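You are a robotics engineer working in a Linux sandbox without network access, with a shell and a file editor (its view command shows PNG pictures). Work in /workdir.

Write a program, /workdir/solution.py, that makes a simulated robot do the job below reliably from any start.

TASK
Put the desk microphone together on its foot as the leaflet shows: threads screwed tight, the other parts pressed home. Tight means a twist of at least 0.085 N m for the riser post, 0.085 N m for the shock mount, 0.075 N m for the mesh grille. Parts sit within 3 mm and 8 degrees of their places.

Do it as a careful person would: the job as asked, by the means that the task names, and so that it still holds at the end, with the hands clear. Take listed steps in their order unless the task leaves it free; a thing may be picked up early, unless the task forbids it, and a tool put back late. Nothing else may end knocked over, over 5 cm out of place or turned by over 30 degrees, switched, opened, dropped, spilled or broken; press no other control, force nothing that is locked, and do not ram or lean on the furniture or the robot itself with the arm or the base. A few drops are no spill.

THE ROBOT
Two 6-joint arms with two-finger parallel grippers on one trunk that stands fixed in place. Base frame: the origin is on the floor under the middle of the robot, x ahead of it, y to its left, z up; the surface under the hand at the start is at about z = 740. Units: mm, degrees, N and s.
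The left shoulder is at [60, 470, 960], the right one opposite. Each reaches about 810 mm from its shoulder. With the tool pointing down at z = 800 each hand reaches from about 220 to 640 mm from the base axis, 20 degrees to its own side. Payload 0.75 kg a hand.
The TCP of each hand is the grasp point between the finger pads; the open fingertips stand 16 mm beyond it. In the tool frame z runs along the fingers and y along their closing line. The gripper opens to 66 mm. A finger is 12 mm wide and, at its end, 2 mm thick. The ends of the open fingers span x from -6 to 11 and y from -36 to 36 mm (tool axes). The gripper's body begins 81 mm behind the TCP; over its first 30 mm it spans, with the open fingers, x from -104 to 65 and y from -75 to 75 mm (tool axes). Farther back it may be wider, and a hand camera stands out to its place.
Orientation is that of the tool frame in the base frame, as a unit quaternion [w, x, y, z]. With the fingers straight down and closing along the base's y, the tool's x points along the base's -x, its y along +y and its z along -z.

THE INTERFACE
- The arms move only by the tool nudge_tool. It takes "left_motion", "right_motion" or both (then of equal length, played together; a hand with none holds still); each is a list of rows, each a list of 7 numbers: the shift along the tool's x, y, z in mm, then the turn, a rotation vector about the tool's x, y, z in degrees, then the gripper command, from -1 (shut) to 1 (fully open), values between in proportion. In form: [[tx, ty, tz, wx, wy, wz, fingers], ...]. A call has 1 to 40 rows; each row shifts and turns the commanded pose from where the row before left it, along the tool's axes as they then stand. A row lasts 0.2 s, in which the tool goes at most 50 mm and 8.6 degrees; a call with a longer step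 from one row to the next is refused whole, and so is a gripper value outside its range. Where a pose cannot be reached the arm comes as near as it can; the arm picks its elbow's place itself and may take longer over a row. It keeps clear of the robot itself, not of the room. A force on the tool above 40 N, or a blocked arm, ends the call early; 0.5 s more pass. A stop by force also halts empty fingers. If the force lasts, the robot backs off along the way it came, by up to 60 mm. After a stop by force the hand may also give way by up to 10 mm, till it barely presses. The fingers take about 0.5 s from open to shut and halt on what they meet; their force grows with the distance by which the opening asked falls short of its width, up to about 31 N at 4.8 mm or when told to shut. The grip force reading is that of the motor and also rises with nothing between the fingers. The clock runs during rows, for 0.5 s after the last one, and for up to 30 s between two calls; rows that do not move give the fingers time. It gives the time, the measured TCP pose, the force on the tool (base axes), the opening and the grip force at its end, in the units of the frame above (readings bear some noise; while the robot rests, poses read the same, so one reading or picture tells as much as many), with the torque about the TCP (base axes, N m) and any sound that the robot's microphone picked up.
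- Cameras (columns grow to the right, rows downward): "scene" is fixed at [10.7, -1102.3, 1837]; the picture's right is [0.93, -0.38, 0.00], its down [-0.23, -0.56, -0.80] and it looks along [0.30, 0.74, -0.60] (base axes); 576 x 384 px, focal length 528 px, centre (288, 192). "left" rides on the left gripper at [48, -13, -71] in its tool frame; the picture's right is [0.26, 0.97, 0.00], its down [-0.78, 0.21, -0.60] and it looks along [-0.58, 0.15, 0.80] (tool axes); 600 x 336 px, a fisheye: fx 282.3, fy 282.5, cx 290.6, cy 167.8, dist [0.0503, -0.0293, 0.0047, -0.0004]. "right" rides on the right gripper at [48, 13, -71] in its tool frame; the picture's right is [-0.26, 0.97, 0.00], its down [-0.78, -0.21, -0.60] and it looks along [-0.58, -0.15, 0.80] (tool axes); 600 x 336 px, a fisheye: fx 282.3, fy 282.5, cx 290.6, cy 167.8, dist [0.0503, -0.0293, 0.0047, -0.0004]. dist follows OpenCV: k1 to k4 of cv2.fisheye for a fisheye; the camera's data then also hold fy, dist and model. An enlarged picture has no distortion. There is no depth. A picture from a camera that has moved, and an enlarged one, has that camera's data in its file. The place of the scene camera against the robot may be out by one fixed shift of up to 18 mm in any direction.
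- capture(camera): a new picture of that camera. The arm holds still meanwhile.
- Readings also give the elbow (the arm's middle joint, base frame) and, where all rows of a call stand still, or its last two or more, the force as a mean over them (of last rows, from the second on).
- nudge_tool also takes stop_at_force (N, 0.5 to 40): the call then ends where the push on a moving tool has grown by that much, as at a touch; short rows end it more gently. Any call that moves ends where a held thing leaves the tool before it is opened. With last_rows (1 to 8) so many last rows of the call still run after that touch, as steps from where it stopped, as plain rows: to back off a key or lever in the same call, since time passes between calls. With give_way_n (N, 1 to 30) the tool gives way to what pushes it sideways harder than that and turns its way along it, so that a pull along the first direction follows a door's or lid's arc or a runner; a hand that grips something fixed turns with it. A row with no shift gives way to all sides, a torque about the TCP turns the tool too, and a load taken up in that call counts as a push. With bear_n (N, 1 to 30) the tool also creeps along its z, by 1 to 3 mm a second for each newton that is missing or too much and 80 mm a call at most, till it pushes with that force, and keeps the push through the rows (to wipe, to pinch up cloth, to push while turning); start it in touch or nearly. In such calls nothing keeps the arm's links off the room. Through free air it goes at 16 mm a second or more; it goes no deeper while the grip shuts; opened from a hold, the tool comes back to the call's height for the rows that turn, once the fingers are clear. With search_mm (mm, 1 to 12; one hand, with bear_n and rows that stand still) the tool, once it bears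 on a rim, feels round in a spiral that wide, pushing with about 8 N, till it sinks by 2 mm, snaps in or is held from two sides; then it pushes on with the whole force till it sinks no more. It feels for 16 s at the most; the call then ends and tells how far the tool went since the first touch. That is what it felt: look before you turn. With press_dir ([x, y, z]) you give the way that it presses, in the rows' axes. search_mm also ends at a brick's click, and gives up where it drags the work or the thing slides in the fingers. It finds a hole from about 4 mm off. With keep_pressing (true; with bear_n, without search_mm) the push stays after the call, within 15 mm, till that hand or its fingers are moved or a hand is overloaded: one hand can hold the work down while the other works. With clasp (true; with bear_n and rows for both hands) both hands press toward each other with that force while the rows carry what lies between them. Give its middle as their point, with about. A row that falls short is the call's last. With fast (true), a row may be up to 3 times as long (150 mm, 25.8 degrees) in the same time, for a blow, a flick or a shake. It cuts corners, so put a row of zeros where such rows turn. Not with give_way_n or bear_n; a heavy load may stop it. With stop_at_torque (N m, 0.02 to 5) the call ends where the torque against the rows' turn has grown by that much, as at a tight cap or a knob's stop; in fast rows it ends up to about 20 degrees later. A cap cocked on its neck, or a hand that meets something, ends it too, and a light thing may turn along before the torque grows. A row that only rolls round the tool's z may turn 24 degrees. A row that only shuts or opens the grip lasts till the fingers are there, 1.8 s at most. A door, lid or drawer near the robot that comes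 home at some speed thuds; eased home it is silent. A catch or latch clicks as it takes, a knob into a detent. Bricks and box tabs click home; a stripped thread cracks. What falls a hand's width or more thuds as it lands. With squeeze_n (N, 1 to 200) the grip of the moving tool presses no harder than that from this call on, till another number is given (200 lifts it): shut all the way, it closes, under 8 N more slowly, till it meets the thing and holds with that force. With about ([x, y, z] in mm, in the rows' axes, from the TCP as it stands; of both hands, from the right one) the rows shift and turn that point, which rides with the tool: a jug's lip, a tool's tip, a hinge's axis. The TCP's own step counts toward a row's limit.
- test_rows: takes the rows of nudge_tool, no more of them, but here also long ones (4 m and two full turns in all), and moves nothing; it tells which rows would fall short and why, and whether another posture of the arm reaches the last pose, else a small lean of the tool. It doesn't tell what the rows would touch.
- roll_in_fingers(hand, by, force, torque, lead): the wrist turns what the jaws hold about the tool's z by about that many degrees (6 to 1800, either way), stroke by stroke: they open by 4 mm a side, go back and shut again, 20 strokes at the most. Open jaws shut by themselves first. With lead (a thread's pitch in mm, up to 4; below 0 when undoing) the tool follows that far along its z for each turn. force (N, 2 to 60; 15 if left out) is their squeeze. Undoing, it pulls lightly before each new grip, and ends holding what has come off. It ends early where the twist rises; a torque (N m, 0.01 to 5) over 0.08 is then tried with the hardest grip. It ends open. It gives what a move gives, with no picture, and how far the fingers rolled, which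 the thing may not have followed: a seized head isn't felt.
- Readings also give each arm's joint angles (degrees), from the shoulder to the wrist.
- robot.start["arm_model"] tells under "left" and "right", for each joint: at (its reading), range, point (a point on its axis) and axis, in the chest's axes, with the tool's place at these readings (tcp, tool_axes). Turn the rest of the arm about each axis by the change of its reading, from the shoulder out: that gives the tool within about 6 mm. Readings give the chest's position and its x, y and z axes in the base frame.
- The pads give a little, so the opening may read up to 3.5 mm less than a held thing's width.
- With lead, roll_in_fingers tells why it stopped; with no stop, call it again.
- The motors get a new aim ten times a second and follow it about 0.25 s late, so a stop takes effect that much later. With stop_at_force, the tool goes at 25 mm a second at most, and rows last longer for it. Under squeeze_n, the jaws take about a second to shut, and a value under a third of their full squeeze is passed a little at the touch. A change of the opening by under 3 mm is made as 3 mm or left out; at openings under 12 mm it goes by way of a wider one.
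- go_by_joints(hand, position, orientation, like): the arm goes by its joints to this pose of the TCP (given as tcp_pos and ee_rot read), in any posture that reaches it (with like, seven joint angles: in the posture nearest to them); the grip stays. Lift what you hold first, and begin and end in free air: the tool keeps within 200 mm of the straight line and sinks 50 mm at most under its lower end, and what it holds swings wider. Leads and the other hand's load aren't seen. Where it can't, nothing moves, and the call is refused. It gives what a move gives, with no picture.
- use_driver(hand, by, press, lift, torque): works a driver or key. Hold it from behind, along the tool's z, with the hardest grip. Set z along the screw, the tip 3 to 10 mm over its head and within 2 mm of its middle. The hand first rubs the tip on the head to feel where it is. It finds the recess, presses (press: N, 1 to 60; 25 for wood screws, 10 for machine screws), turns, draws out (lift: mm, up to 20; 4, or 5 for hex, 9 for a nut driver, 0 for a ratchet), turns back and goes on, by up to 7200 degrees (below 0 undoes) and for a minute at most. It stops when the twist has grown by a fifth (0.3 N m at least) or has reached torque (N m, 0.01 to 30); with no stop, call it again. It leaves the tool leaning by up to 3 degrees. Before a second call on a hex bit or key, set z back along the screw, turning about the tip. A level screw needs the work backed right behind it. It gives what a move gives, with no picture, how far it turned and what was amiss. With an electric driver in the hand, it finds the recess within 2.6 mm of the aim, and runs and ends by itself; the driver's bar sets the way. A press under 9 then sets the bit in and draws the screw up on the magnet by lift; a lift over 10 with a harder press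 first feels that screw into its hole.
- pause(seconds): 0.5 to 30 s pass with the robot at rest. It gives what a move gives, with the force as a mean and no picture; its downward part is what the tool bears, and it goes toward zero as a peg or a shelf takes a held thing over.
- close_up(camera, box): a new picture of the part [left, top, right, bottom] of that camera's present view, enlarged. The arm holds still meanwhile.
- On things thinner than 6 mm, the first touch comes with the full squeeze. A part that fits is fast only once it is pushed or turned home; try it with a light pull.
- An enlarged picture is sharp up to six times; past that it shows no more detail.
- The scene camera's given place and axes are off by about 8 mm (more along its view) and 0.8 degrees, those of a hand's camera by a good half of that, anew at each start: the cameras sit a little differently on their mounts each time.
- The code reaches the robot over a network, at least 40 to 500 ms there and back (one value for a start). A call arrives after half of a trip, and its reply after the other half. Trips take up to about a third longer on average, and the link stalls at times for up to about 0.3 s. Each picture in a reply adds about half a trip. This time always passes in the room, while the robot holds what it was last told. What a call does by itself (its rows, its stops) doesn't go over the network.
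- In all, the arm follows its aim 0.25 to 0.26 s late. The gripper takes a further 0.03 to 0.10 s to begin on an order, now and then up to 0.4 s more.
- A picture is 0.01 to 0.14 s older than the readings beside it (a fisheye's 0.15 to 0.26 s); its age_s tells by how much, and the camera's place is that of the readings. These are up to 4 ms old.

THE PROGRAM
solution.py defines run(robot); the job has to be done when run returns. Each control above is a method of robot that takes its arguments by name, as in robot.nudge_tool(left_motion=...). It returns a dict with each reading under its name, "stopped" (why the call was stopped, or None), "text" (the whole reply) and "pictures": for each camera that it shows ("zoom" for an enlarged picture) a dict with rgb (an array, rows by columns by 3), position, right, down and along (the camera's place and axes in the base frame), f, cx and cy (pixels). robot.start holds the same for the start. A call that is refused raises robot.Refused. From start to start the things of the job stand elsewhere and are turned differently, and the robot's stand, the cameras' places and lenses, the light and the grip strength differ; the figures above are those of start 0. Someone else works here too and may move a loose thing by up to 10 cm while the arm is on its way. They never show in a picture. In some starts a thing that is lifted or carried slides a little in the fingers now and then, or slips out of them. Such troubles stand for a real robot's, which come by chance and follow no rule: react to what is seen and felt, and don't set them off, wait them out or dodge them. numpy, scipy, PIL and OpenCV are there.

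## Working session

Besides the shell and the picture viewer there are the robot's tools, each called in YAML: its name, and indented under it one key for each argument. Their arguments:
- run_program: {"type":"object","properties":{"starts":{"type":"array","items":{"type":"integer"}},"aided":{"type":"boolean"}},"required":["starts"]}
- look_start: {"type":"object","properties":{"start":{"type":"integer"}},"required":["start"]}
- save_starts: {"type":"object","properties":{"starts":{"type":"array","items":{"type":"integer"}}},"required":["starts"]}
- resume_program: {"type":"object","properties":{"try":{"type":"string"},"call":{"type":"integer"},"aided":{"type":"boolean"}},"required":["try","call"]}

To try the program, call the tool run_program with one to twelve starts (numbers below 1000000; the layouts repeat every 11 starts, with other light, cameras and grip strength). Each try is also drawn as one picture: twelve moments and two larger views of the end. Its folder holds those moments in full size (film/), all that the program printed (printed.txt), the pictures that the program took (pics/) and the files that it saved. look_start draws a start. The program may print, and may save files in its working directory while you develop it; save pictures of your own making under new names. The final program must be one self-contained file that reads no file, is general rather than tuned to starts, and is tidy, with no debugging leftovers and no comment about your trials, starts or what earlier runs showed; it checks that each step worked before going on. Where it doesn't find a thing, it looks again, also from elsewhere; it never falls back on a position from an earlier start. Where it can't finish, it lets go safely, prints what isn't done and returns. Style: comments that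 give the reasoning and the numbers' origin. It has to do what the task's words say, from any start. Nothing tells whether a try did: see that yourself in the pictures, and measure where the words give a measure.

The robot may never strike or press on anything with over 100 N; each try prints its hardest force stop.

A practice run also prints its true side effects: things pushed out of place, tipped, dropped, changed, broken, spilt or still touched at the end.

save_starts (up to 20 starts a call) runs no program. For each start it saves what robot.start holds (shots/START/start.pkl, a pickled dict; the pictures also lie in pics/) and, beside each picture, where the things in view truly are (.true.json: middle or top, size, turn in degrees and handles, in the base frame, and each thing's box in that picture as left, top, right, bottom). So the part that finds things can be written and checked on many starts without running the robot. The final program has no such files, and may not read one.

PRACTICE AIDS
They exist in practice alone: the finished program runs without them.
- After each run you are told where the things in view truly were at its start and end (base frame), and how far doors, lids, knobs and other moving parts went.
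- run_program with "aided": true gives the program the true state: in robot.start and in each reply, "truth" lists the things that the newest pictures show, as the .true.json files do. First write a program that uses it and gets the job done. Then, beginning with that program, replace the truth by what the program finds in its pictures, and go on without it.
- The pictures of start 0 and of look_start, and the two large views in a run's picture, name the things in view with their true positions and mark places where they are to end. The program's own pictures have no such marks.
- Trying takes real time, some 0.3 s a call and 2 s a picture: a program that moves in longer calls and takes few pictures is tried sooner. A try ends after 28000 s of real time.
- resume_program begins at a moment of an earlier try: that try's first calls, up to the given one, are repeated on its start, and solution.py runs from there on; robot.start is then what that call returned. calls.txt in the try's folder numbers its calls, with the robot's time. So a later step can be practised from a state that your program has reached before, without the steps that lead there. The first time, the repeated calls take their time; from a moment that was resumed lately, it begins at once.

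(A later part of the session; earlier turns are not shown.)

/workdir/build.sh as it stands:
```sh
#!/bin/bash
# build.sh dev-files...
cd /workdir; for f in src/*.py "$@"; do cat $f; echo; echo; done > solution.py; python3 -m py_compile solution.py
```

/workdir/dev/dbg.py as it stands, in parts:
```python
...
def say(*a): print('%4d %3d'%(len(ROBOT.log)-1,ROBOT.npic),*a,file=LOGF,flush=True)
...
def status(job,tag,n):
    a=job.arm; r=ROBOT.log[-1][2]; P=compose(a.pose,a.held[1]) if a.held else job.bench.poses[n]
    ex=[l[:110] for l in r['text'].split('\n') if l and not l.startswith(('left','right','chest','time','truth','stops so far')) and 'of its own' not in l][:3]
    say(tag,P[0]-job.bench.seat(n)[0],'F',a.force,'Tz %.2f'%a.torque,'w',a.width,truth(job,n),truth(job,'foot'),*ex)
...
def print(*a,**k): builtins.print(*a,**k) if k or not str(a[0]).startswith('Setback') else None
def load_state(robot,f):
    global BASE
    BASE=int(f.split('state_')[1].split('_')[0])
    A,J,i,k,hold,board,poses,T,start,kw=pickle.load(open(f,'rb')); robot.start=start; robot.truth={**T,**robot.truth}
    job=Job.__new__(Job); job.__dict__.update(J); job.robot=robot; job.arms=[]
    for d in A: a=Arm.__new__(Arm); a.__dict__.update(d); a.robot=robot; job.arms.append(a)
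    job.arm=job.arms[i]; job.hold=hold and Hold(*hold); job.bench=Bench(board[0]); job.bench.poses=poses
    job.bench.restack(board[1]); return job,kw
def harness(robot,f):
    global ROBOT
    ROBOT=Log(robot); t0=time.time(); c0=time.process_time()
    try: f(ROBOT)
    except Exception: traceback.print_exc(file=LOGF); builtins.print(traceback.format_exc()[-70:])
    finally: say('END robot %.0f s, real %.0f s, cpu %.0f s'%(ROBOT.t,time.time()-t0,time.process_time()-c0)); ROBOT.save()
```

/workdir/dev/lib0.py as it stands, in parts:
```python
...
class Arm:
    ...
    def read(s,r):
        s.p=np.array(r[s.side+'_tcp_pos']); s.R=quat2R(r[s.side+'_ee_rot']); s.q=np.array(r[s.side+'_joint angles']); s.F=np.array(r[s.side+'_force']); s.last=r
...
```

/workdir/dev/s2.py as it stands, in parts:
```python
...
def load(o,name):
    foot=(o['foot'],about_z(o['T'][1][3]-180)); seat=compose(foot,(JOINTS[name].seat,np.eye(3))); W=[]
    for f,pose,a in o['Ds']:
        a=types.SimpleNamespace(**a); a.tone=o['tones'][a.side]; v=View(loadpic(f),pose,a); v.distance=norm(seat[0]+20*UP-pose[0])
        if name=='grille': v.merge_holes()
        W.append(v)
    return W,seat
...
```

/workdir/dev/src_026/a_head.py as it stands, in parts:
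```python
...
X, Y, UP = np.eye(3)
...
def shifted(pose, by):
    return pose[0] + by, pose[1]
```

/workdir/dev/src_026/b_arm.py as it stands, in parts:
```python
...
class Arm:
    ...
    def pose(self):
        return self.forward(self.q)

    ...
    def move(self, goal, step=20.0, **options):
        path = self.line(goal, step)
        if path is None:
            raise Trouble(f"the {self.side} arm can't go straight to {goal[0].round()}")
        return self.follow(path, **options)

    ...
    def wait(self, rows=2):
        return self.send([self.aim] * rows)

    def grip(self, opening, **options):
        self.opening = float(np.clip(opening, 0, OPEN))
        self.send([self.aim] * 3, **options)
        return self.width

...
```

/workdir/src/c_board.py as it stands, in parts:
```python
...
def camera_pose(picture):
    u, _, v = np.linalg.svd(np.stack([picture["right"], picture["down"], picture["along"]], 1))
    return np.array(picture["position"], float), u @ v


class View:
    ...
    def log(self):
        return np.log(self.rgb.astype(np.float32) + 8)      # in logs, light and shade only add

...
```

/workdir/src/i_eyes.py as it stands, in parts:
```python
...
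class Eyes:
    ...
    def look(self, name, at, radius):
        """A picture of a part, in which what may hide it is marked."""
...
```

```bash
cd /workdir; for s in 44 45 47 49 52; do echo == $s; awk '/take foam/{p=1} /take filter|study filter/{if(p&&c++>0)exit} p' runs/027_start$s/dbg.txt | grep -v confirm | cut -c1-210 | head -32; done
```

```text
== 44
 580 129 take foam right [ 28.59  39.26  87.71  21.57  46.82 -74.39] 0.4 [ 0.  0. 32.]
 585 130   at [-0.03  0.07 -0.8 ] [-8.  -5.1  3.5]
 586 130   width 45.0
 603 133   hover 44.18333333333334 [ 0.68 -0.18  0.88] [63.19 41.46 44.44 -0.34 93.93  2.28]
 604 133   hover 43 [ 0.16  0.29 -0.35] [62.97 41.62 44.14  0.   94.23  2.68]
 604 133 STATE hover_foam 604
 605 133   down [-0.09 -0.32 35.64] F [ 6.8 14.7  4.6] Tz 0.04 w 38.5 <302 4 953 y151 t0> <302 5 756 y26 t0>
 606 133   eased [ 0.07  0.3  35.46] F [0.97 1.84 0.55] Tz 0.03 w 48.6 <296 -5 939 y151 t21> <302 5 756 y26 t0>
 607 133   lower [ 0.35  0.4  23.69] F [-1.5 -1.8  2.8] Tz -0.02 w 48.9 <297 -5 938 y152 t21> <302 5 756 y26 t0>
 608 133   eased [ 0.67 -0.94 21.57] F [ 0.07 -0.29  2.94] Tz -0.04 w 52.8 <298 -5 938 y152 t20> <302 5 756 y26 t0>
 609 133   lower [0.78 0.91 7.71] F [1.5 2.  4.9] Tz -0.02 w 52.8 <298 -4 937 y153 t18> <302 5 756 y26 t0>
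 615 135 check foam 0.7 [ 0.1  -0.18 19.92] 17.5 foot [303.99   7.06 740.13] <299 -3 937 y153 t18> <302 5 756 y26 t0> 1.07
 620 136   press 4 16.6 [ 0.06 -0.17 20.48] F [  7.49 -15.27   4.53] Tz -0.03 w 8.8 <299 -3 937 y153 t17> <302 5 756 y26 t0>
 621 136   press 4 15.2 [ 0.06 -0.17 20.48] F [  7.12 -12.79   8.3 ] Tz -0.01 w 8.8 <299 -3 935 y153 t17> <302 5 756 y26 t0>
 622 136   press 9 13.0 [ 0.06 -0.17 20.48] F [ 4.36 -5.31 19.21] Tz 0.01 w 8.6 <300 -3 933 y154 t16> <302 5 756 y26 t0>
 623 136   press 14 11.7 [ 0.06 -0.17 20.48] F [-1.46  6.9  15.75] Tz 0.01 w 8.6 <301 -3 932 y154 t16> <302 5 756 y26 t0>
 624 136   press 19 10.5 [ 0.06 -0.17 20.48] F [-2.47 11.15 16.34] Tz -0.04 w 8.3 <301 -2 931 y155 t14> <302 5 756 y26 t0>
 625 136   press 24 9.0 [ 0.06 -0.17 20.48] F [ 2.91  2.28 24.98] Tz -0.01 w 8.3 <301 -2 929 y156 t14> <302 5 756 y26 t0>
 626 136   press 29 7.1 [ 0.06 -0.17 20.48] F [-0.26  8.77 23.68] Tz -0.02 w 8.1 <301 -1 928 y157 t12> <302 5 756 y26 t0>
 627 136   press 34 4.9 [ 0.06 -0.17 20.48] F [ 3.29  3.59 28.67] Tz 0.01 w 8.1 <302 -1 926 y158 t11> <302 5 756 y26 t0>
 628 136   press 39 2.5 [ 0.06 -0.17 20.48] F [-3.81 16.58 23.5 ] Tz 0.01 w 8.1 <302 0 923 y159 t10> <302 5 756 y26 t0>
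 629 136   press 44 -0.6 [ 0.06 -0.17 20.48] F [-6.81 22.9  23.2 ] Tz 0.05 w 8.1 <302 0 920 y160 t9> <302 4 756 y26 t0>
 636 138 check foam 0.71 [-0.29  1.03  0.24] 4.6 foot [304.48   6.21 740.24] <302 3 918 y158 t5> <302 4 756 y26 t0> 1.05
 640 139   press 4 1.6 [-0.5   0.97  0.49] F [  6.16 -11.61   3.08] Tz 0.02 w 8.8 <302 3 918 y158 t5> <302 4 756 y26 t0>
 641 139   press 4 -2.0 [-0.5   0.97  0.49] F [-4.5   8.68  2.82] Tz -0.02 w 8.8 <302 3 918 y158 t5> <302 4 756 y26 t0>
 642 139   press 4 -1.5 [-0.5   0.97  0.49] F [ 4.36 -8.48  5.98] Tz -0.02 w 8.8 <302 2 918 y158 t3> <302 4 756 y26 t0> heard: snap
 648 141 check foam 0.7 [-0.09 -0.07  0.58] 0.1 foot [304.94   5.82 739.56] <302 4 919 y158 t0> <302 4 756 y26 t0> 1.06
 652 143 study foot 1.14 0.74 [304.42   6.43 740.27] [-0.  0.  1.] -65 <302 4 756 y26 t0>
 652 143 STATE begin_filter 652
 657 145 study filter 1.12 0.58 [645.15  54.7  764.69] [ 0. -1.  0.] 134 <643 -48 765 y0 t90>
== 45
 642 141 take foam right [ 25.67  48.29  69.32  15.09  57.92 -77.36] 0.3 [ 0.  0. 32.]
 647 142   at [ 0.89  0.07 -0.96] [-9.2 -3.6  3. ]
 648 142   width 45.2
 664 145   hover 44.18333333333334 [-0.55 -0.27  1.59] [64.86 40.95 45.26 -0.52 93.34  2.52]
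 672 145   hover 43 [-0.48 -0.17 -0.32] [64.51 40.77 45.45  0.27 93.22  2.9 ]
 672 145 STATE hover_foam 672
 673 145   down [ 0.8  -0.35 25.7 ] F [ 3.9 12.4  7.1] Tz 0.01 w 41.2 <291 13 951 y-136 t1> <290 12 756 y25 t0>
 674 145   eased [ 1.68 -1.01 25.29] F [-0.05  0.12  1.43] Tz -0.01 w 49.2 <295 16 946 y-135 t10> <290 12 756 y25 t0>
 675 145   lower [-0.05  0.25 22.69] F [ 7.5 16.5  2.5] Tz 0.02 w 49.2 <293 18 944 y-134 t11> <290 12 756 y25 t0>
 676 145   eased [-0.83  0.42 20.18] F [ 7.73 17.59  2.05] Tz 0.03 w 52.1 <293 19 937 y-135 t14> <290 12 756 y25 t0>
 677 145   lower [-0.07  0.75  8.03] F [ 6.6 14.1  2.2] Tz -0.01 w 52.1 <293 19 936 y-134 t13> <290 12 756 y25 t0>
 683 147 check foam 0.56 [-0.2   0.02 17.92] 13.7 foot [289.42  10.26 737.36] <293 18 936 y-134 t13> <290 12 756 y25 t0> 1.03
 690 148   press 4 19.5 [ 1.97  0.62 19.43] F [  6.76 -12.23   7.78] Tz -0.03 w 9.9 <293 18 934 y-134 t13> <290 12 756 y25 t0>
 691 148   press 4 17.4 [ 1.97  0.62 19.43] F [ 3.92 -6.36 17.8 ] Tz -0.03 w 9.6 <293 17 932 y-134 t12> <290 12 756 y25 t0>
 692 148   press 9 15.2 [ 1.97  0.62 19.43] F [ 3.36 -8.49 21.79] Tz 0.01 w 9.6 <293 17 930 y-134 t10> <290 12 756 y25 t0>
 693 148   press 14 13.2 [ 1.97  0.62 19.43] F [ 0.25 -6.28 20.31] Tz -0.02 w 9.2 <292 16 928 y-134 t9> <290 12 756 y25 t0>
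 694 148   press 19 10.7 [ 1.97  0.62 19.43] F [-1.74 -3.97 21.2 ] Tz -0.02 w 9.2 <292 16 925 y-134 t8> <290 12 756 y25 t0>
 695 148   press 24 6.1 [ 1.97  0.62 19.43] F [-1.02 -7.78 22.5 ] Tz -0.01 w 8.9 <291 15 921 y-134 t6> <290 12 756 y25 t0>
 696 148   press 24 3.9 [ 1.97  0.62 19.43] F [-2.82 -5.79 18.78] Tz -0.06 w 8.9 <290 15 919 y-133 t4> <290 12 756 y25 t0> heard: snap
 702 150 check foam 0.67 [-0.61  0.38  2.1 ] 0.4 foot [292.9   11.17 738.75] <290 12 919 y-133 t0> <290 12 756 y25 t0> 1.08
 706 152 study foot 1.06 0.63 [292.4   12.41 740.31] [-0. -0.  1.] -66 <290 12 756 y25 t0>
 706 152 STATE begin_filter 706
 711 154 study filter 1.12 0.51 [646.64  46.13 767.  ] [-0.01 -1.    0.  ] 85 <643 -48 765 y0 t90>
== 47
 589 126 take foam right [44.68 56.49 52.53 -1.77 55.9   6.3 ] 0.1 [ 0.  0. 32.]
 593 127   at [ 0.71  0.05 -0.15] [-12.3 -11.4   2. ]
 594 127   width 45.6
 600 127 put foam [ 39.36  27.06 112.8   19.48  29.91 -56.61] [-0.17  0.59 -0.39] [ 0.5 -0.8  8.6]
 606 129 study foam 1.01 0.58 [ 365.53 -180.17  740.68] [ 0. -0.  1.] 90 <367 -180 770 y60 t0>
 606 129 take foam right [ 43.44  31.76 101.96   0.32  46.38   2.99] 0.0 [ 0.  0. 32.]
 610 130   at [ 0.29 -1.19  1.13] [2.1 2.7 2.7]
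 611 130   width 45.9
 624 133   hover 44.18333333333334 [-0.04 -0.36  0.5 ] [64.22 42.81 42.21 -0.18 95.    4.12]
 626 133   hover 43 [-0.18 -0.39  0.66] [64.01 42.77 42.54  0.28 94.7   4.75]
 626 133 STATE hover_foam 626
 627 133   down [ 1.14  0.7  34.96] F [ 6.9 13.8  3. ] Tz 0.04 w 38.8 <303 18 953 y75 t4> <301 19 756 y17 t0>
 628 133   eased [ 1.04  0.59 35.05] F [0.8  1.88 0.95] Tz 0.01 w 49.0 <300 14 945 y74 t8> <301 19 756 y17 t0>
 629 133   lower [ 1.26  0.06 18.75] F [ 6.2 12.4  9.4] Tz 0.00 w 47.7 <302 14 943 y74 t8> <301 19 756 y17 t0>
 630 133   eased [ 1.88 -0.72 18.49] F [1.28 2.63 2.48] Tz -0.00 w 52.4 <303 14 940 y73 t10> <301 19 756 y17 t0>
 631 133   lower [1.08 0.55 5.48] F [ 7.9 18.1  2.5] Tz 0.01 w 52.4 <301 16 931 y74 t5> <301 19 756 y17 t0>
 637 135 check foam 0.6 [-0.01  0.12  0.78] 0.3 foot [296.91  16.88 741.31] <301 19 920 y72 t0> <301 19 756 y17 t0> 1.09
 643 136   press 4 -2.0 [-2.16  1.45  0.15] F [ 2.99 -5.41  8.2 ] Tz 0.02 w 9.0 <301 19 919 y72 t1> <301 19 756 y17 t0>
 644 136   press 4 -2.8 [-2.16  1.45  0.15] F [ 0.09 -1.38 12.06] Tz -0.08 w 9.0 <301 18 919 y72 t0> <301 19 756 y17 t0> heard: snap
 650 138 check foam 0.57 [-0.09 -0.15 -0.19] 0.4 foot [295.09  19.44 739.44] <301 19 919 y72 t0> <301 19 756 y17 t0> 1.09
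 654 140 study foot 1.05 0.49 [294.69  18.63 740.12] [-0.  0.  1.] -72 <301 19 756 y17 t0>
 654 140 STATE begin_filter 654
 659 142 study filter 1.17 0.66 [588.64 107.89 764.76] [-0.01 -1.    0.  ] 141 <591 6 765 y-1 t90>
== 49
 603 132 take foam right [ 44.12  34.5   96.26 -11.64  41.73  54.83] 0.2 [ 0.  0. 32.]
 607 133   at [0.85 0.55 0.84] [-5.9 -6.5  2.9]
 608 133   width 44.9
 620 136   hover 44.18333333333334 [-0.75 -0.19 -0.51] [64.67 41.21 44.68  0.11 93.98 -5.4 ]
 626 136   hover 43 [-0.17 -0.39  0.06] [64.87 41.36 44.74 -0.2  93.92 -5.16]
 626 136 STATE hover_foam 626
 627 136   down [ 0.35 -0.02 34.69] F [ 7.  17.6  5.1] Tz 0.03 w 40.8 <295 16 953 y-167 t1> <295 17 756 y26 t0>
 628 136   eased [ 0.36 -0.32 34.98] F [ 1.05  3.65 -0.11] Tz 0.03 w 49.1 <295 15 949 y-166 t4> <295 17 756 y26 t0>
 629 136   lower [-0.63 -0.43 22.2 ] F [2.3 7.4 5. ] Tz -0.00 w 49.3 <294 15 944 y-165 t5> <295 17 756 y26 t0>
 630 136   eased [-0.37 -2.22 22.15] F [-4.6  -8.66 -1.06] Tz -0.01 w 52.4 <295 14 940 y-164 t7> <295 17 756 y26 t0>
 631 136   lower [ 0.48 -0.23  8.31] F [0.8 2.2 4.1] Tz 0.00 w 52.4 <296 17 927 y-163 t3> <295 17 756 y26 t0>
 637 138 check foam 0.63 [0.03 0.06 0.55] 0.1 foot [289.07  13.22 740.47] <294 17 920 y-160 t0> <295 17 756 y26 t0> 1.07
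 644 139   press 4 -2.1 [-2.85  1.49 -0.17] F [ 2.53 -4.72  9.1 ] Tz 0.03 w 8.8 <295 17 919 y-160 t0> <295 17 756 y26 t0> heard: snap
 650 141 check foam 0.56 [-0.05 -0.32 -1.47] 0.1 foot [286.51  16.13 739.04] <295 17 919 y-160 t0> <295 17 756 y26 t0> 1.07
 654 143 study foot 1.04 0.43 [287.3   16.46 738.15] [-0.01  0.    1.  ] -63 <295 17 756 y26 t0>
 654 143 STATE begin_filter 654
 659 145 study filter 1.13 0.63 [637.91  48.73 765.27] [ 0. -1.  0.] 118 <643 -48 765 y0 t90>
== 52
 541 125 take foam right [ 40.8   34.2   96.87  10.65  40.79 -49.19] 0.2 [ 0.  0. 32.]
 545 126   at [0.79 0.61 1.32] [-6.4 -6.2  3.3]
 546 126   width 45.4
 557 129   hover 44.18333333333334 [0.22 0.16 0.58] [62.87 40.74 46.11 -0.1  93.3   2.37]
 559 129   hover 43 [-0.17 -0.58 -0.44] [62.79 40.41 46.74  0.08 92.55  2.93]
 559 129 STATE hover_foam 559
 560 129   down [-0.06  0.81 36.49] F [4.8 7.5 1.1] Tz 0.06 w 39.4 <302 5 953 y-165 t1> <302 3 756 y29 t0>
 561 129   eased [-0.82  0.74 34.42] F [5.2  9.92 1.62] Tz 0.04 w 49.4 <311 21 937 y-174 t35> <302 3 756 y29 t0>
 562 129   lower [-0.81  1.32 21.21] F [-3.  -7.5  0.3] Tz 0.03 w 49.4 <310 22 938 y-175 t36> <302 3 756 y29 t0>
 563 129   eased [-1.14  1.04 19.6 ] F [0.08 0.56 2.07] Tz -0.01 w 52.8 <310 23 937 y-175 t38> <302 3 756 y29 t0>
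 564 129   lower [-0.94  0.97  6.1 ] F [-0.9 -3.4  2.8] Tz 0.01 w 52.3 <314 24 937 y-177 t41> <302 3 756 y29 t0>
 570 131 check foam 0.19 [ 3.88 -1.72 15.03] 25.8 foot [304.05   6.45 740.44] <242 186 766 y162 t90> <302 3 756 y29 t0> 0.07
 570 131 TROUBLE the foam is not to be seen on the microphone
 576 133 study foot 1.02 0.62 [304.23   4.99 739.81] [-0.  0.  1.] -60 <302 3 756 y29 t0>
 576 133 STATE begin_foam 576
 580 135 check foam 0.18 [ 0.73 -0.74 32.45] 0.3 foot [304.31   4.53 739.03] <242 186 766 y162 t90> <302 3 756 y29 t0> 0.0
 580 135 TROUBLE the foam is not to be seen on the microphone
 586 137 study foot 1.15 0.61 [304.21   4.66 739.47] [-0.  0.  1.] -61 <302 3 756 y29 t0>
 586 137 STATE begin_foam 586
 590 139 study foam 0.26 0.3 [394.13  20.73 776.4 ] [-1.   -0.    0.06] 59 <242 186 766 y162 t90>
 596 142   searched foam 160 0.55 [400.37 140.62 781.77] <242 186 766 y162 t90>
 600 144 study foam 0.24 0.08 [378.18 159.49 767.72] [ 0.91 -0.    0.42] -175 <242 186 766 y162 t90>
 631 159   searched foam inf 0.93 [243.61 191.42 767.52] <242 186 766 y162 t90>
 636 161 study foam 1.14 0.52 [252.43 215.43 766.46] [-0.3  -0.95 -0.02] -60 <242 186 766 y162 t90>
 636 161 take foam left [ 49.82  24.52 119.8   20.48  41.94 -72.87] 1.7 [ 0.  0. 32.]
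 640 162   at [-0.14  0.4   0.01] [ 2.  -1.5  4.1]
 641 162   width 44.4
 647 162 put foam [ 46.34  27.49 113.33  -5.73  29.91  21.13] [-0.21 -0.54  0.37] [-0.2 -0.3  6.6]
 653 164 study foam 0.95 0.48 [323.63 198.68 765.61] [ 0.89 -0.46  0.01] 77 <348 183 766 y-118 t90>
 653 164 take foam left [39.95 54.06 68.48  9.14 94.01  9.6 ] 0.7 [ 0.  0. 32.]
 658 165   at [ 1.17 -0.55  2.03] [11.8 -8.4 -6.2]
 659 165   width 45.1
```

```bash
cd /workdir; cat dev/x.py; echo ------; cat dev/only_filter.py; echo -----; cat dev/lab.py; echo ----; cat dev/f2.py; ls runs | head -60 | tr '\n' ' '; grep -n "END" runs/027_start*/dbg.txt
```

```text
exec(open('/workdir/dev/lab.py').read())
def load(f):
    A,J,i,k,hold,board,poses,T,start,kw=pickle.load(open(f,'rb'))
    job=Job.__new__(Job); job.__dict__.update(J); job.arms=[]
    for d in A: a=Arm.__new__(Arm); a.__dict__.update(d); job.arms.append(a)
    job.arm=job.arms[i]; job.bench=Bench(board[0]); job.bench.poses=poses; job.bench.restack(board[1]); return job
if __name__=='__main__':
  for s in (13,16,14):
    d=f'runs/024_start{s}'; j=load(sorted(glob.glob(d+'/state*begin_filter.pkl'))[0]); b=j.bench; print(s,b.poses['foot'][0],bearing(b.poses['foot'][1][:,1]))
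    for c,n,t in list(events(d,'study filter'))[:4]:
        p,z=vec(t)[:2]; b.poses['filter']=p,frame(z,UP); print(' at',p,z)
        arm=j.arms[1]; hold=HOLDS['filter'][0]
        for slant in (54,58,62,66):
          for flip in (0,1):
            o=[]
            for side in (90,):
                pose=compose(b.poses['filter'],hold_pose(hold.point,slant,side,flip,12)); q=arm.posture(pose,spare=8)
                if q is None: continue
                held=compose(inverse(pose),b.poses['filter']); Q=[arm.posture(compose(P,inverse(held)),spare=8) for _,P in j.seats('filter')]
                print('    ',slant,flip,q.round(),'room %.1f'%b.room(arm,q,hold.opening),[q is not None and round(b.room(arm,q,30,but=['filter']),1) for q in Q],any(placings(b,arm,'filter',held,hold,j.seats('filter'))))
------
def main(robot):
    job=Job(robot); job.set_up(); job.fitted=[n for n in JOINTS if n!='filter']; job.assemble(); print('done')
def run(robot): harness(robot,main)
-----
# study views of run logs with truth
import sys,re; sys.path.insert(0,'/workdir/dev')
from gt import *
G=src(); globals().update({k:v for k,v in G.items() if not k.startswith('__')})
np.set_printoptions(suppress=True, linewidth=200, precision=2)
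_c={}
def V(d):
    if d not in _c: _c.clear(); _c[d]=views(G,d)
    return _c[d]
def events(d,pat):
    for l in open(d+'/dbg.txt'):
        m=re.match(r'\s*(\d+)\s+(\d+)\s+(.*)',l)
        if m and re.match(pat,m[3]): yield int(m[1]),int(m[2]),m[3]
def nums(t): return [float(x) for x in re.findall(r'-?\d+\.?\d*(?:e-?\d+)?',t)]
def vec(t): return [np.array(nums(x)) for x in re.findall(r'\[([^\]]*)\]',t)]
def tru(t): return [np.array(nums(x)) for x in re.findall(r'<([^>]*)>',t)]
def case(o):
    W=V(o['d'])[o['n']-o['k']:o['n']]; b=Bench(o['board']); b.shapes['foot']=stack_of([n for n in o['fitted'] if SHAPES[n].round])
    c=o['T'][:3]+o['off']
    for v in W: v.arm.tone=o['tones'][v.arm.side]; v.distance=norm(c-v.pose[0])
    if o['name']=='grille':
        for v in W: v.merge_holes()
    return b,W,c
def cases(*names): return [o for o in pickle.load(open('/workdir/dev/set.pkl','rb')) if o['name'] in names]
----
exec(open('/workdir/dev/lab.py').read())
C=pickle.load(open('/tmp/foam.pkl','rb'))
def mk(D):
    v=View.__new__(View); v.__dict__.update(D); return v
C=[(d,P,[mk(D) for D in Ds]) for d,P,Ds in C]
if __name__=='__main__':
  ims=[]; sh=SHAPES['foam']
  R=[(fit_pose(sh,P,W,(5,5,3,5,5,8)),d,W) for d,P,W in C]; R.sort(key=lambda r:r[0][1]); print([round(r[0][1],2) for r in R])
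  for (P,s),d,W in R[:4]+R[-2:]:
    for v in W: ims.append(cv2.resize(overlay(v,[(sh,P)],gamma=0.9,col=(255,0,0)),(400,400),interpolation=cv2.INTER_AREA))
  sheet(ims,4)
002_start6 003_start10 004_start10 005_start10 005_start3 005_start7 006_start3 007_start1 007_start3 007_start9 008_start3 008_start9 009_start3 009_start9 010_start3 011_start3 012_start3 013_start11 013_start12 013_start13 013_start14 013_start15 013_start16 013_start17 013_start18 013_start19 013_start20 013_start21 014_start3 015_start14 015_start3 016_start3 017_start3 018_start3 019_start3 020_start3 021_start3 022_start11 023_start11 023_start14 023_start20 023_start21 024_start11 024_start12 024_start13 024_start14 024_start15 024_start16 024_start17 024_start18 024_start19 024_start20 024_start21 025_start22 025_start23 025_start24 025_start25 025_start26 025_start27 025_start28 runs/027_start44/dbg.txt:262: 714 157 END robot 1744 s, real 2968 s, cpu 180 s
runs/027_start45/dbg.txt:261: 769 168 END robot 1767 s, real 2966 s, cpu 206 s
runs/027_start46/dbg.txt:134: 588 186 END robot 1322 s, real 2390 s, cpu 185 s
runs/027_start47/dbg.txt:255: 715 155 END robot 1728 s, real 2923 s, cpu 179 s
runs/027_start48/dbg.txt:139: 445 124 END robot 1026 s, real 2015 s, cpu 156 s
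runs/027_start49/dbg.txt:255: 712 157 END robot 1630 s, real 2903 s, cpu 172 s
runs/027_start50/dbg.txt:81: 266  89 END robot 688 s, real 1430 s, cpu 138 s
runs/027_start51/dbg.txt:258: 703 156 END robot 1766 s, real 3097 s, cpu 183 s
runs/027_start52/dbg.txt:285: 804 196 END robot 1790 s, real 3156 s, cpu 245 s
runs/027_start53/dbg.txt:246: 670 144 END robot 1480 s, real 2783 s, cpu 169 s
runs/027_start54/dbg.txt:303: 807 184 END robot 1770 s, real 3094 s, cpu 208 s
runs/027_start55/dbg.txt:312: 831 188 END robot 1828 s, real 3209 s, cpu 210 s
```

```bash
cd /workdir; cat > /tmp/w.py <<'E'
import pickle,sys
for s,a,b in [(44,585,611),(52,545,565),(49,607,632)]:
    L=pickle.load(open(f'runs/027_start{s}/log.pkl','rb'))
    print(s)
    for i in range(a,b):
        n,kw,r=L[i]
        if 'right_gripper_width' in r:
            m=kw.get('right_motion')
            print(i,n,m and len(m),m and round(m[-1][6]*33+33,1),kw.get('squeeze_n'),r['right_gripper_width'],r['right_finger_force'],r['time_s'],r.get('stopped'),r.get('heard'))
E
python3 /tmp/w.py
```

```text
44
585 nudge_tool 6 66.0 None 65.8 0.0 1410.3 None None
586 nudge_tool 3 0.0 5 45.0 7.1 1412.9 None None
587 nudge_tool 9 0.0 None 38.5 3.3 1415.5 None None
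588 nudge_tool 21 0.0 None 38.5 3.5 1420.8 None None
589 nudge_tool 7 0.0 None 38.5 3.3 1423.1 None None
590 nudge_tool 7 0.0 None 38.5 3.9 1425.5 None None
592 nudge_tool 9 0.0 None 38.5 3.7 1428.8 None None
594 nudge_tool 8 0.0 None 38.5 3.8 1431.9 None None
596 nudge_tool 4 0.0 None 38.5 3.8 1435.2 None None
597 nudge_tool 5 0.0 None 38.5 3.6 1437.1 None None
598 nudge_tool 3 0.0 None 38.5 3.8 1438.6 None None
599 nudge_tool 3 0.0 None 38.5 3.5 1440.1 None None
600 nudge_tool 3 0.0 None 38.5 3.6 1441.5 None None
601 nudge_tool 3 0.0 None 38.5 3.5 1443.0 None None
602 nudge_tool 3 0.0 None 38.5 3.2 1444.7 None None
603 nudge_tool 2 0.0 None 38.5 3.7 1446.2 None None
604 nudge_tool 3 0.0 None 38.5 3.9 1447.7 None None
605 nudge_tool 9 0.0 None 38.5 3.6 1450.4 None None
606 nudge_tool 3 49.0 200 48.6 0.0 1452.5 None None
607 nudge_tool 9 49.0 None 48.9 0.3 1455.2 None None
608 nudge_tool 3 52.5 200 52.8 0.6 1456.7 None None
609 nudge_tool 10 52.5 None 52.8 0.1 1459.6 None None
610 nudge_tool 3 66.0 200 65.8 0.1 1461.3 None None
52
545 nudge_tool 6 66.0 None 66.0 0.1 1137.3 None None
546 nudge_tool 3 0.0 5 45.4 2.6 1140.1 None None
547 nudge_tool 9 0.0 None 40.6 2.5 1142.7 None None
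548 nudge_tool 19 0.0 None 39.4 2.7 1147.2 None None
549 nudge_tool 6 0.0 None 39.4 2.7 1149.1 None None
550 nudge_tool 8 0.0 None 39.4 2.5 1151.4 None None
552 nudge_tool 10 0.0 None 39.4 2.3 1154.4 None None
554 nudge_tool 8 0.0 None 39.4 2.7 1156.9 None None
556 nudge_tool 7 0.0 None 39.4 3.0 1160.2 None None
557 nudge_tool 4 0.0 None 39.4 2.6 1161.7 None None
558 nudge_tool 3 0.0 None 39.4 2.1 1163.2 None None
559 nudge_tool 3 0.0 None 39.4 2.6 1164.4 None None
560 nudge_tool 8 0.0 None 39.4 2.5 1166.7 None None
561 nudge_tool 3 49.0 200 49.4 0.0 1167.9 None None
562 nudge_tool 9 49.0 None 49.4 0.5 1170.9 None None
563 nudge_tool 3 52.5 200 52.8 0.0 1172.3 None None
564 nudge_tool 9 52.5 None 52.3 0.1 1174.8 None None
49
607 nudge_tool 8 66.0 None 65.6 0.0 1371.5 None None
608 nudge_tool 3 0.0 5 44.9 3.1 1374.3 None None
609 nudge_tool 9 0.0 None 40.6 2.5 1377.4 None None
610 nudge_tool 21 0.0 None 40.6 2.7 1382.5 None None
611 nudge_tool 7 0.0 None 40.6 2.5 1384.7 None None
612 nudge_tool 8 0.0 None 40.6 2.7 1387.1 None None
614 nudge_tool 9 0.0 None 40.6 2.5 1390.0 None None
616 nudge_tool 8 0.0 None 40.6 3.2 1392.8 None None
618 nudge_tool 7 0.0 None 40.6 2.7 1396.3 None None
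619 nudge_tool 5 0.0 None 40.6 2.6 1398.1 None None
620 nudge_tool 3 0.0 None 40.6 2.7 1399.4 None None
621 nudge_tool 3 0.0 None 40.6 3.0 1400.7 None None
622 nudge_tool 3 0.0 None 40.6 3.0 1402.1 None None
623 nudge_tool 3 0.0 None 40.6 2.7 1403.4 None None
624 nudge_tool 3 0.0 None 40.6 2.1 1404.8 None None
625 nudge_tool 3 0.0 None 40.6 2.7 1406.1 None None
626 nudge_tool 2 0.0 None 40.6 2.2 1407.3 None None
627 nudge_tool 8 0.0 None 40.8 2.9 1409.6 None None
628 nudge_tool 3 49.0 200 49.1 1.4 1411.2 None None
629 nudge_tool 9 49.0 None 49.3 1.6 1413.8 None None
630 nudge_tool 3 52.5 200 52.4 0.8 1415.1 None None
631 nudge_tool 11 52.5 None 52.4 0.6 1418.1 None None
```

```bash
cd /workdir; tail -30 runs/021_start3/solution.py; ls runs/027_*/state*hover_foam*; head -3 runs/027_start44/calls.txt; sed -n 603,607p runs/027_start44/calls.txt | cut -c1-150
```

```text
    B.travel(a,a.nearest(shifted(g,(top+35)*UP),plan.q),(n,held)); h=shifted(g,(ENTRY[n]+4)*UP)
    a.move(shifted(g,(top+4)*UP),step=6); a.settle(shifted(g,(top+4)*UP),held[0]); a.move(h,step=5); say('hover',a.settle(h,held[0]),a.q)
    state_save(a.robot,'hover_'+n,ARMS,B,held=held,g=g,seat=seat)
    return g,seat


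def run(robot):
    global ARMS
    robot=Log(robot)
    try:
        ARMS,B=resumed(robot,'015_start3',3); L=ARMS[0]; L.opening=0; L.jump(L.q); L.grip(36); L.move(shifted(L.pose,60*UP))
        del B.poses['riser']; done=['riser']
        for n in ('mount','body'):
            SHAPES['foot']=stack(done); f=robot.truth[TN['foot']]
            B.poses['foot']=np.array([f['centre'][0]-5,f['centre'][1]+1,747.5]),about_z(f['yaw']+180)
            measure(L,B,'foot'); say(tr(robot,'foot')); B.poses['foot']=B.poses['foot'][0],frame(UP,B.poses['foot'][1][:,1])
            held=fetch2(B,L,n); g,seat=insert(L,B,n,held,done); pt=held[0]
            for d in (ENTRY[n]-2,ENTRY[n]-6,ENTRY[n]-10):
                L.move(shifted(g,d*UP),step=2,free=False); status(L,'down %d'%d,n,seat,pt)
            if n=='mount':
                L.jump(L.q); screw(L,n,L.pose[0]+L.pose[1]@(pt*[1,1,0]),11)
            else:
                for d in (0,-3,-6,-9,-12):
                    L.move(shifted(g,d*UP),step=2,free=False,rest=2); status(L,'down %d'%d,n,seat,pt)
                L.jump(L.q); L.grip(opening_for(n))
            L.move(shifted(L.pose,50*UP)); done.append(n); state_save(robot,'done_'+n,ARMS,B)
    except Exception: traceback.print_exc(file=LOGF)
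    finally: robot.save()


runs/027_start44/state_604_hover_foam.pkl
runs/027_start45/state_672_hover_foam.pkl
runs/027_start47/state_626_hover_foam.pkl
runs/027_start49/state_626_hover_foam.pkl
runs/027_start51/state_582_hover_foam.pkl
runs/027_start52/state_559_hover_foam.pkl
runs/027_start52/state_694_hover_foam.pkl
runs/027_start53/state_551_hover_foam.pkl
runs/027_start54/state_687_hover_foam.pkl
runs/027_start55/state_613_hover_foam.pkl
1 5.5 s go_by_joints
2 7.8 s go_by_joints
3 9.8 s go_by_joints
603 1446.2 s nudge_tool
604 1447.7 s nudge_tool
605 1450.4 s nudge_tool
606 1452.5 s nudge_tool
607 1455.2 s nudge_tool
```

```bash
cd /workdir; cat >> dev/dbg.py <<'E'
def resumed(robot,runs,tag):
    import glob
    for f in glob.glob('/workdir/runs/%s_start*/state_*_%s.pkl'%(runs,tag)):
        n=int(f.split('state_')[1].split('_')[0]); d=f.rsplit('/',1)[0]
        t=[l.split() for l in open(d+'/calls.txt') if l.split()[0]==str(n)]
        if t and abs(float(t[0][1])-robot.start['time_s'])<0.6: say('resumed',f); return load_state(robot,f)
    raise Exception('no state %s'%robot.start['time_s'])
E
cat > dev/foam1.py <<'E'
def main(robot):
    job,kw=resumed(robot,'027','hover_foam'); goal=kw['goal']; arm=job.arm
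    exec(open('/workdir/dev/foam_variant.py').read(),{**globals(),**locals()})
def run(robot): harness(robot,main)
E
cat > dev/foam_variant.py <<'E'
def step(tag,f):
    try: f()
    except Trouble as e: say('T',e)
    status(job,tag,'foam')
status(job,'start','foam')
step('ease',lambda:arm.grip(51,squeeze_n=200))
for h in (34,26,18,10,4):
    step('down %d'%h,lambda:arm.move(shifted(goal,h*UP),step=2,free=False))
step('open',lambda:arm.grip(66))
step('wait',lambda:arm.wait(5))
r=robot.capture(camera=arm.side); status(job,'end','foam')
E
./build.sh dev/log.py dev/dbg.py dev/foam1.py
```

```text
(no output)
```

resume_program:
  try: "027_start44"
  call: 604
  aided: true

```text
start 44: the program ran to its end; ended at 1466 s after 9 calls; force stops 0; side effects: none; picture: runs/028_start44/film.png
truly, at the start (base frame, mm): stand foot middle [525.0, 70.0, 764.0], turned -90.0 degrees; riser post middle [427.0, -121.0, 755.0], turned -179.0 degrees; shock mount middle [455.0, 341.0, 761.0], turned 71.0 degrees; microphone body middle [642.0, 237.0, 767.0], turned -129.0 degrees; microphone capsule middle [456.0, 190.0, 763.0], turned -116.0 degrees; mesh grille middle [477.0, -60.0, 768.0], turned -115.0 degrees; foam windscreen middle [473.0, -178.0, 778.0], turned 180.0 degrees; pop filter middle [643.0, -48.0, 765.0], turned 0.0 degrees; beige project board middle [565.0, 70.0, 750.0], turned -90.0 degrees
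truly, at the end (base frame, mm): stand foot middle [302.0, 5.0, 756.0], turned 26.0 degrees; riser post middle [302.0, 5.0, 784.0], turned -93.0 degrees; shock mount middle [302.0, 5.0, 817.0], turned 38.0 degrees; microphone body middle [302.0, 5.0, 849.0], turned -116.0 degrees; microphone capsule middle [302.0, 5.0, 891.0], turned -126.0 degrees; mesh grille middle [302.0, 5.0, 903.0], turned -20.0 degrees; foam windscreen middle [304.0, 9.0, 932.0], turned 154.0 degrees; pop filter middle [643.0, -48.0, 765.0], turned 0.0 degrees; beige project board middle [565.0, 70.0, 750.0], turned -90.0 degrees
```

resume_program:
  try: "027_start52"
  call: 559
  aided: true

```text
start 52: the program ran to its end; ended at 1180 s after 9 calls; force stops 0; side effects: none; picture: runs/029_start52/film.png
truly, at the start (base frame, mm): stand foot middle [389.0, 137.0, 764.0], turned 81.0 degrees; riser post middle [305.0, 332.0, 750.0], turned -175.0 degrees; shock mount middle [526.0, 196.0, 767.0], turned -69.0 degrees; microphone body middle [535.0, 295.0, 767.0], turned -107.0 degrees; microphone capsule middle [394.0, 24.0, 763.0], turned 95.0 degrees; mesh grille middle [453.0, 0.0, 774.0], turned -90.0 degrees; foam windscreen middle [401.0, -147.0, 775.0], turned -141.0 degrees; pop filter middle [593.0, 2.0, 765.0], turned 0.0 degrees; beige project board middle [515.0, 120.0, 750.0], turned -90.0 degrees; microphone leaflet middle [783.0, 60.0, 873.0], turned -85.0 degrees
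truly, at the end (base frame, mm): stand foot middle [302.0, 3.0, 756.0], turned 29.0 degrees; riser post middle [302.0, 3.0, 784.0], turned -61.0 degrees; shock mount middle [302.0, 3.0, 817.0], turned 177.0 degrees; microphone body middle [302.0, 3.0, 849.0], turned 13.0 degrees; microphone capsule middle [302.0, 3.0, 890.0], turned 76.0 degrees; mesh grille middle [302.0, 3.0, 903.0], turned -79.0 degrees; foam windscreen middle [307.0, 12.0, 937.0], turned -170.0 degrees; pop filter middle [593.0, 2.0, 765.0], turned 0.0 degrees; beige project board middle [515.0, 120.0, 750.0], turned -90.0 degrees
```

```bash
cd /workdir; ls -t runs | head -3; for d in $(ls -t runs | head -2); do echo $d; cut -c1-170 runs/$d/dbg.txt; done
```

```text
029_start52
028_start44
027_start55
029_start52
   0   0 resumed /workdir/runs/027_start52/state_559_hover_foam.pkl
   0   0 start [ 0.17  0.58 43.44] F [ 7.1 14.7  1.9] Tz -0.01 w 39.4 <302 5 960 y-164 t1> <302 3 756 y29 t0>
   1   0 ease [-0.99  0.84 42.71] F [ 8.69 16.64  2.38] Tz -0.05 w 51.4 <307 15 938 y-169 t23> <302 3 756 y29 t0>
   2   0 down 34 [-0.92  1.62 36.81] F [1.9 2.8 5.2] Tz 0.04 w 49.2 <307 15 937 y-169 t24> <302 3 756 y29 t0>
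   3   0 down 26 [-1.25  1.72 28.22] F [-0.7 -2.2  2.9] Tz 0.04 w 50.9 <306 14 938 y-170 t22> <302 3 756 y29 t0>
   4   0 down 18 [ 0.21  1.23 20.99] F [2.4 3.  5.6] Tz 0.01 w 50.9 <307 14 937 y-170 t22> <302 3 756 y29 t0>
   5   0 down 10 [ 0.34  0.73 11.77] F [2.7 3.9 5.5] Tz -0.02 w 50.9 <307 13 937 y-170 t21> <302 3 756 y29 t0>
   6   0 down 4 [0.63 1.19 8.66] F [1.3 0.2 5. ] Tz 0.04 w 50.9 <307 12 936 y-170 t20> <302 3 756 y29 t0>
   7   0 open [-1.24  0.55  3.62] F [-3.63 -7.93 -0.29] Tz 0.04 w 65.8 <307 12 937 y-170 t20> <302 3 756 y29 t0>
   8   0 wait [-1.34  0.65  3.51] F [-4.88 -9.53 -1.12] Tz 0.03 w 65.8 <307 12 937 y-170 t20> <302 3 756 y29 t0>
   9   0 end [-1.34  0.65  3.51] F [-4.88 -9.53 -1.12] Tz 0.03 w 65.8 <307 12 937 y-170 t20> <302 3 756 y29 t0> taken
   9   0 END robot 1179 s, real 29 s, cpu 0 s
028_start44
   0   0 resumed /workdir/runs/027_start44/state_604_hover_foam.pkl
   0   0 start [-0.16 -0.29 43.35] F [ -6.9 -13.8  -3.3] Tz -0.05 w 38.5 <302 4 961 y151 t1> <302 5 756 y26 t0>
   1   0 ease [ 0.19 -0.34 43.35] F [-0.38 -0.65 -0.23] Tz -0.02 w 50.7 <302 4 945 y150 t2> <302 5 756 y26 t0>
   2   0 down 34 [ 0.68  0.58 38.36] F [ 7.3 15.5  3.3] Tz -0.02 w 50.7 <303 5 944 y150 t1> <302 5 756 y26 t0>
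   3   0 down 26 [ 0.6   0.65 26.57] F [1.8 4.3 5.5] Tz 0.03 w 50.7 <303 5 943 y150 t1> <302 5 756 y26 t0>
   4   0 down 18 [ 0.42  0.73 20.62] F [0.9 2.9 4.3] Tz 0.01 w 50.7 <303 6 943 y150 t3> <302 5 756 y26 t0>
   5   0 down 10 [ 0.48  0.93 11.96] F [1.3 2.6 5.2] Tz -0.02 w 51.0 <303 7 943 y151 t3> <302 5 756 y26 t0>
   6   0 down 4 [0.31 1.15 5.64] F [2.2 4.  5.2] Tz -0.08 w 50.7 <303 7 943 y151 t4> <302 5 756 y26 t0>
   7   0 open [ 0.62 -0.12  2.22] F [-0.93 -2.12  1.92] Tz 0.00 w 65.8 <304 9 932 y154 t10> <302 5 756 y26 t0>
   8   0 wait [ 0.51 -0.23  1.83] F [-1.34 -2.5   1.5 ] Tz -0.01 w 65.8 <304 9 932 y154 t10> <302 5 756 y26 t0>
   9   0 end [ 0.51 -0.23  1.83] F [-1.34 -2.5   1.5 ] Tz -0.01 w 65.8 <304 9 932 y154 t10> <302 5 756 y26 t0> taken
   9   0 END robot 1465 s, real 32 s, cpu 0 s
```

```bash
cd /workdir; cat > dev/foam_variant.py <<'E'
def step(tag,f):
    try: f()
    except Trouble as e: say('T',e)
    status(job,tag,'foam')
def ease(w):
    arm.grip(w,squeeze_n=200); arm.wait(3)
status(job,'start','foam')
for w in (42.5,45.7,48.9,52.1): step('ease %s'%w,lambda:ease(w))
for h in (34,26,18,10,4):
    step('down %d'%h,lambda:arm.move(shifted(goal,h*UP),step=2,free=False))
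step('open',lambda:ease(55.5))
step('open',lambda:arm.grip(66))
E
```

```text
(no output)
```

resume_program:
  try: "027_start52"
  call: 559
  aided: true

```text
start 52: the program ran to its end; ended at 1189 s after 16 calls; force stops 0; side effects: none; picture: runs/030_start52/film.png
truly, at the start (base frame, mm): stand foot middle [389.0, 137.0, 764.0], turned 81.0 degrees; riser post middle [305.0, 332.0, 750.0], turned -175.0 degrees; shock mount middle [526.0, 196.0, 767.0], turned -69.0 degrees; microphone body middle [535.0, 295.0, 767.0], turned -107.0 degrees; microphone capsule middle [394.0, 24.0, 763.0], turned 95.0 degrees; mesh grille middle [453.0, 0.0, 774.0], turned -90.0 degrees; foam windscreen middle [401.0, -147.0, 775.0], turned -141.0 degrees; pop filter middle [593.0, 2.0, 765.0], turned 0.0 degrees; beige project board middle [515.0, 120.0, 750.0], turned -90.0 degrees; microphone leaflet middle [783.0, 60.0, 873.0], turned -85.0 degrees
truly, at the end (base frame, mm): stand foot middle [302.0, 3.0, 756.0], turned 29.0 degrees; riser post middle [302.0, 3.0, 784.0], turned -61.0 degrees; shock mount middle [302.0, 3.0, 817.0], turned 177.0 degrees; microphone body middle [302.0, 3.0, 849.0], turned 13.0 degrees; mesh grille middle [302.0, 3.0, 903.0], turned -79.0 degrees; foam windscreen middle [284.0, 139.0, 766.0], turned -11.0 degrees; pop filter middle [593.0, 2.0, 765.0], turned 0.0 degrees; beige project board middle [515.0, 120.0, 750.0], turned -90.0 degrees
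```

```bash
cd /workdir; for d in $(ls -t runs | head -1); do echo $d; cut -c1-150 runs/$d/dbg.txt; done
```

```text
030_start52
   0   0 resumed /workdir/runs/027_start52/state_559_hover_foam.pkl
   0   0 start [ 0.17  0.58 43.44] F [ 7.1 14.7  1.9] Tz -0.01 w 39.4 <302 5 960 y-164 t1> <302 3 756 y29 t0>
   2   0 ease 42.5 [-0.82  0.97 44.7 ] F [ 8.53 16.54  3.34] Tz -0.02 w 43.0 <302 7 951 y-166 t4> <302 3 756 y29 t0>
   4   0 ease 45.7 [-1.63  0.62 47.63] F [ 0.28  0.72 -1.7 ] Tz 0.06 w 45.4 <337 129 767 y169 t90> <302 3 756 y29 t0> heard: thud
   6   0 ease 48.9 [-1.28  0.38 48.1 ] F [3.89 7.06 0.13] Tz -0.06 w 49.2 <284 139 767 y-11 t90> <302 3 756 y29 t0>
   8   0 ease 52.1 [-1.83  0.63 48.13] F [4.03 8.72 1.25] Tz -0.02 w 52.3 <284 139 766 y-11 t90> <302 3 756 y29 t0>
   9   0 down 34 [-1.64  1.36 34.44] F [2.1 3.4 4. ] Tz 0.02 w 52.3 <284 139 766 y-11 t90> <302 3 756 y29 t0>
  10   0 down 26 [-1.62  1.27 27.26] F [0.8 2.3 3.5] Tz 0.04 w 52.3 <284 139 766 y-11 t90> <302 3 756 y29 t0>
  11   0 down 18 [-0.61 -0.07 16.73] F [ -5.6 -10.8  -1.2] Tz 0.00 w 52.3 <284 139 766 y-11 t90> <302 3 756 y29 t0>
  12   0 down 10 [ 0.27  1.12 12.22] F [0.6 0.4 3.9] Tz -0.03 w 52.3 <284 139 766 y-11 t90> <302 3 756 y29 t0>
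  13   0 down 4 [0.   0.45 0.84] F [2.1 5.1 3.5] Tz 0.02 w 52.3 <284 139 766 y-11 t90> <302 3 756 y29 t0>
  15   0 open [-0.19  0.12  0.33] F [1.98 4.02 2.58] Tz 0.02 w 55.2 <284 139 766 y-11 t90> <302 3 756 y29 t0>
  16   0 open [-0.1   0.09  0.24] F [-3.01 -5.36 -0.35] Tz -0.00 w 66.0 <284 139 766 y-11 t90> <302 3 756 y29 t0>
  16   0 END robot 1189 s, real 28 s, cpu 0 s
```

```bash
cd /workdir; cat > dev/foam_variant.py <<'E'
def step(tag,f):
    try: f()
    except Trouble as e: say('T',e)
    status(job,tag,'foam')
def shot():
    c=robot.start['pictures']['scene']; P=camera_pose(c); v=(np.array([302,3,950.])-P[0])@P[1]; u=np.array([c['cx'],c['cy']])+c['f']*v[:2]/v[2]
    robot.close_up(camera='scene',box=[int(u[0]-32),int(u[1]-32),int(u[0]+32),int(u[1]+32)])
status(job,'start','foam'); shot()
arm.look(arm.pose[0]+10*arm.pose[1][:,2],50)
step('down',lambda:arm.move(shifted(goal,36*UP),step=2,free=False)); shot()
step('ease',lambda:arm.grip(43,squeeze_n=200)); shot()
step('wait',lambda:arm.wait(10)); shot()
arm.look(arm.pose[0]+10*arm.pose[1][:,2],50)
E
```

```text
(no output)
```

resume_program:
  try: "027_start52"
  call: 559
  aided: true

```text
start 52: the program ran to its end; ended at 1173 s after 9 calls; force stops 0; side effects: none; picture: runs/031_start52/film.png
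truly, at the start (base frame, mm): stand foot middle [389.0, 137.0, 764.0], turned 81.0 degrees; riser post middle [305.0, 332.0, 750.0], turned -175.0 degrees; shock mount middle [526.0, 196.0, 767.0], turned -69.0 degrees; microphone body middle [535.0, 295.0, 767.0], turned -107.0 degrees; microphone capsule middle [394.0, 24.0, 763.0], turned 95.0 degrees; mesh grille middle [453.0, 0.0, 774.0], turned -90.0 degrees; foam windscreen middle [401.0, -147.0, 775.0], turned -141.0 degrees; pop filter middle [593.0, 2.0, 765.0], turned 0.0 degrees; beige project board middle [515.0, 120.0, 750.0], turned -90.0 degrees; microphone leaflet middle [783.0, 60.0, 873.0], turned -85.0 degrees
truly, at the end (base frame, mm): stand foot middle [302.0, 3.0, 756.0], turned 29.0 degrees; riser post middle [302.0, 3.0, 784.0], turned -61.0 degrees; shock mount middle [302.0, 3.0, 817.0], turned 177.0 degrees; microphone body middle [302.0, 3.0, 849.0], turned 13.0 degrees; mesh grille middle [302.0, 3.0, 903.0], turned -79.0 degrees; foam windscreen middle [349.0, 167.0, 767.0], turned -152.0 degrees; pop filter middle [593.0, 2.0, 765.0], turned 0.0 degrees; beige project board middle [515.0, 120.0, 750.0], turned -90.0 degrees
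```

```bash
cd /workdir; cat > dev/last.py <<'E'
import sys,glob,os,cv2,numpy as np
d=max(glob.glob('/workdir/runs/*'),key=os.path.basename); print(d); print(''.join(l[:150].rstrip()+'\n' for l in open(d+'/dbg.txt')))
F=sorted(glob.glob(d+'/pics/*zoom*.png'))
if F:
    I=[cv2.resize(cv2.imread(f),(420,420),interpolation=cv2.INTER_AREA) for f in F]; I=[(255*(i/255)**0.75).astype(np.uint8) for i in I]; c=3 if len(I)<7 else 4
    I+=[I[0]*0]*(-len(I)%c); cv2.imwrite('/workdir/m.png',np.vstack([np.hstack(I[i:i+c]) for i in range(0,len(I),c)]))
E
python3 dev/last.py
```

```text
/workdir/runs/031_start52
   0   0 resumed /workdir/runs/027_start52/state_559_hover_foam.pkl
   0   0 start [ 0.17  0.58 43.44] F [ 7.1 14.7  1.9] Tz -0.01 w 39.4 <302 5 960 y-164 t1> <302 3 756 y29 t0>
   3   2 down [-0.71  0.77 37.29] F [ 9.  16.5  1.8] Tz -0.01 w 39.4 <302 5 954 y-164 t1> <302 3 756 y29 t0>
   5   3 ease [-1.61  0.92 40.72] F [ 1.95  3.51 -0.23] Tz 0.01 w 42.7 <305 14 952 y-165 t17> <302 3 756 y29 t0>
   7   4 wait [-1.33  0.69 40.99] F [5.19 9.9  1.33] Tz -0.01 w 42.7 <348 167 767 y-152 t90> <302 3 756 y29 t0> heard: thud
   9   6 END robot 1172 s, real 19 s, cpu 0 s
```

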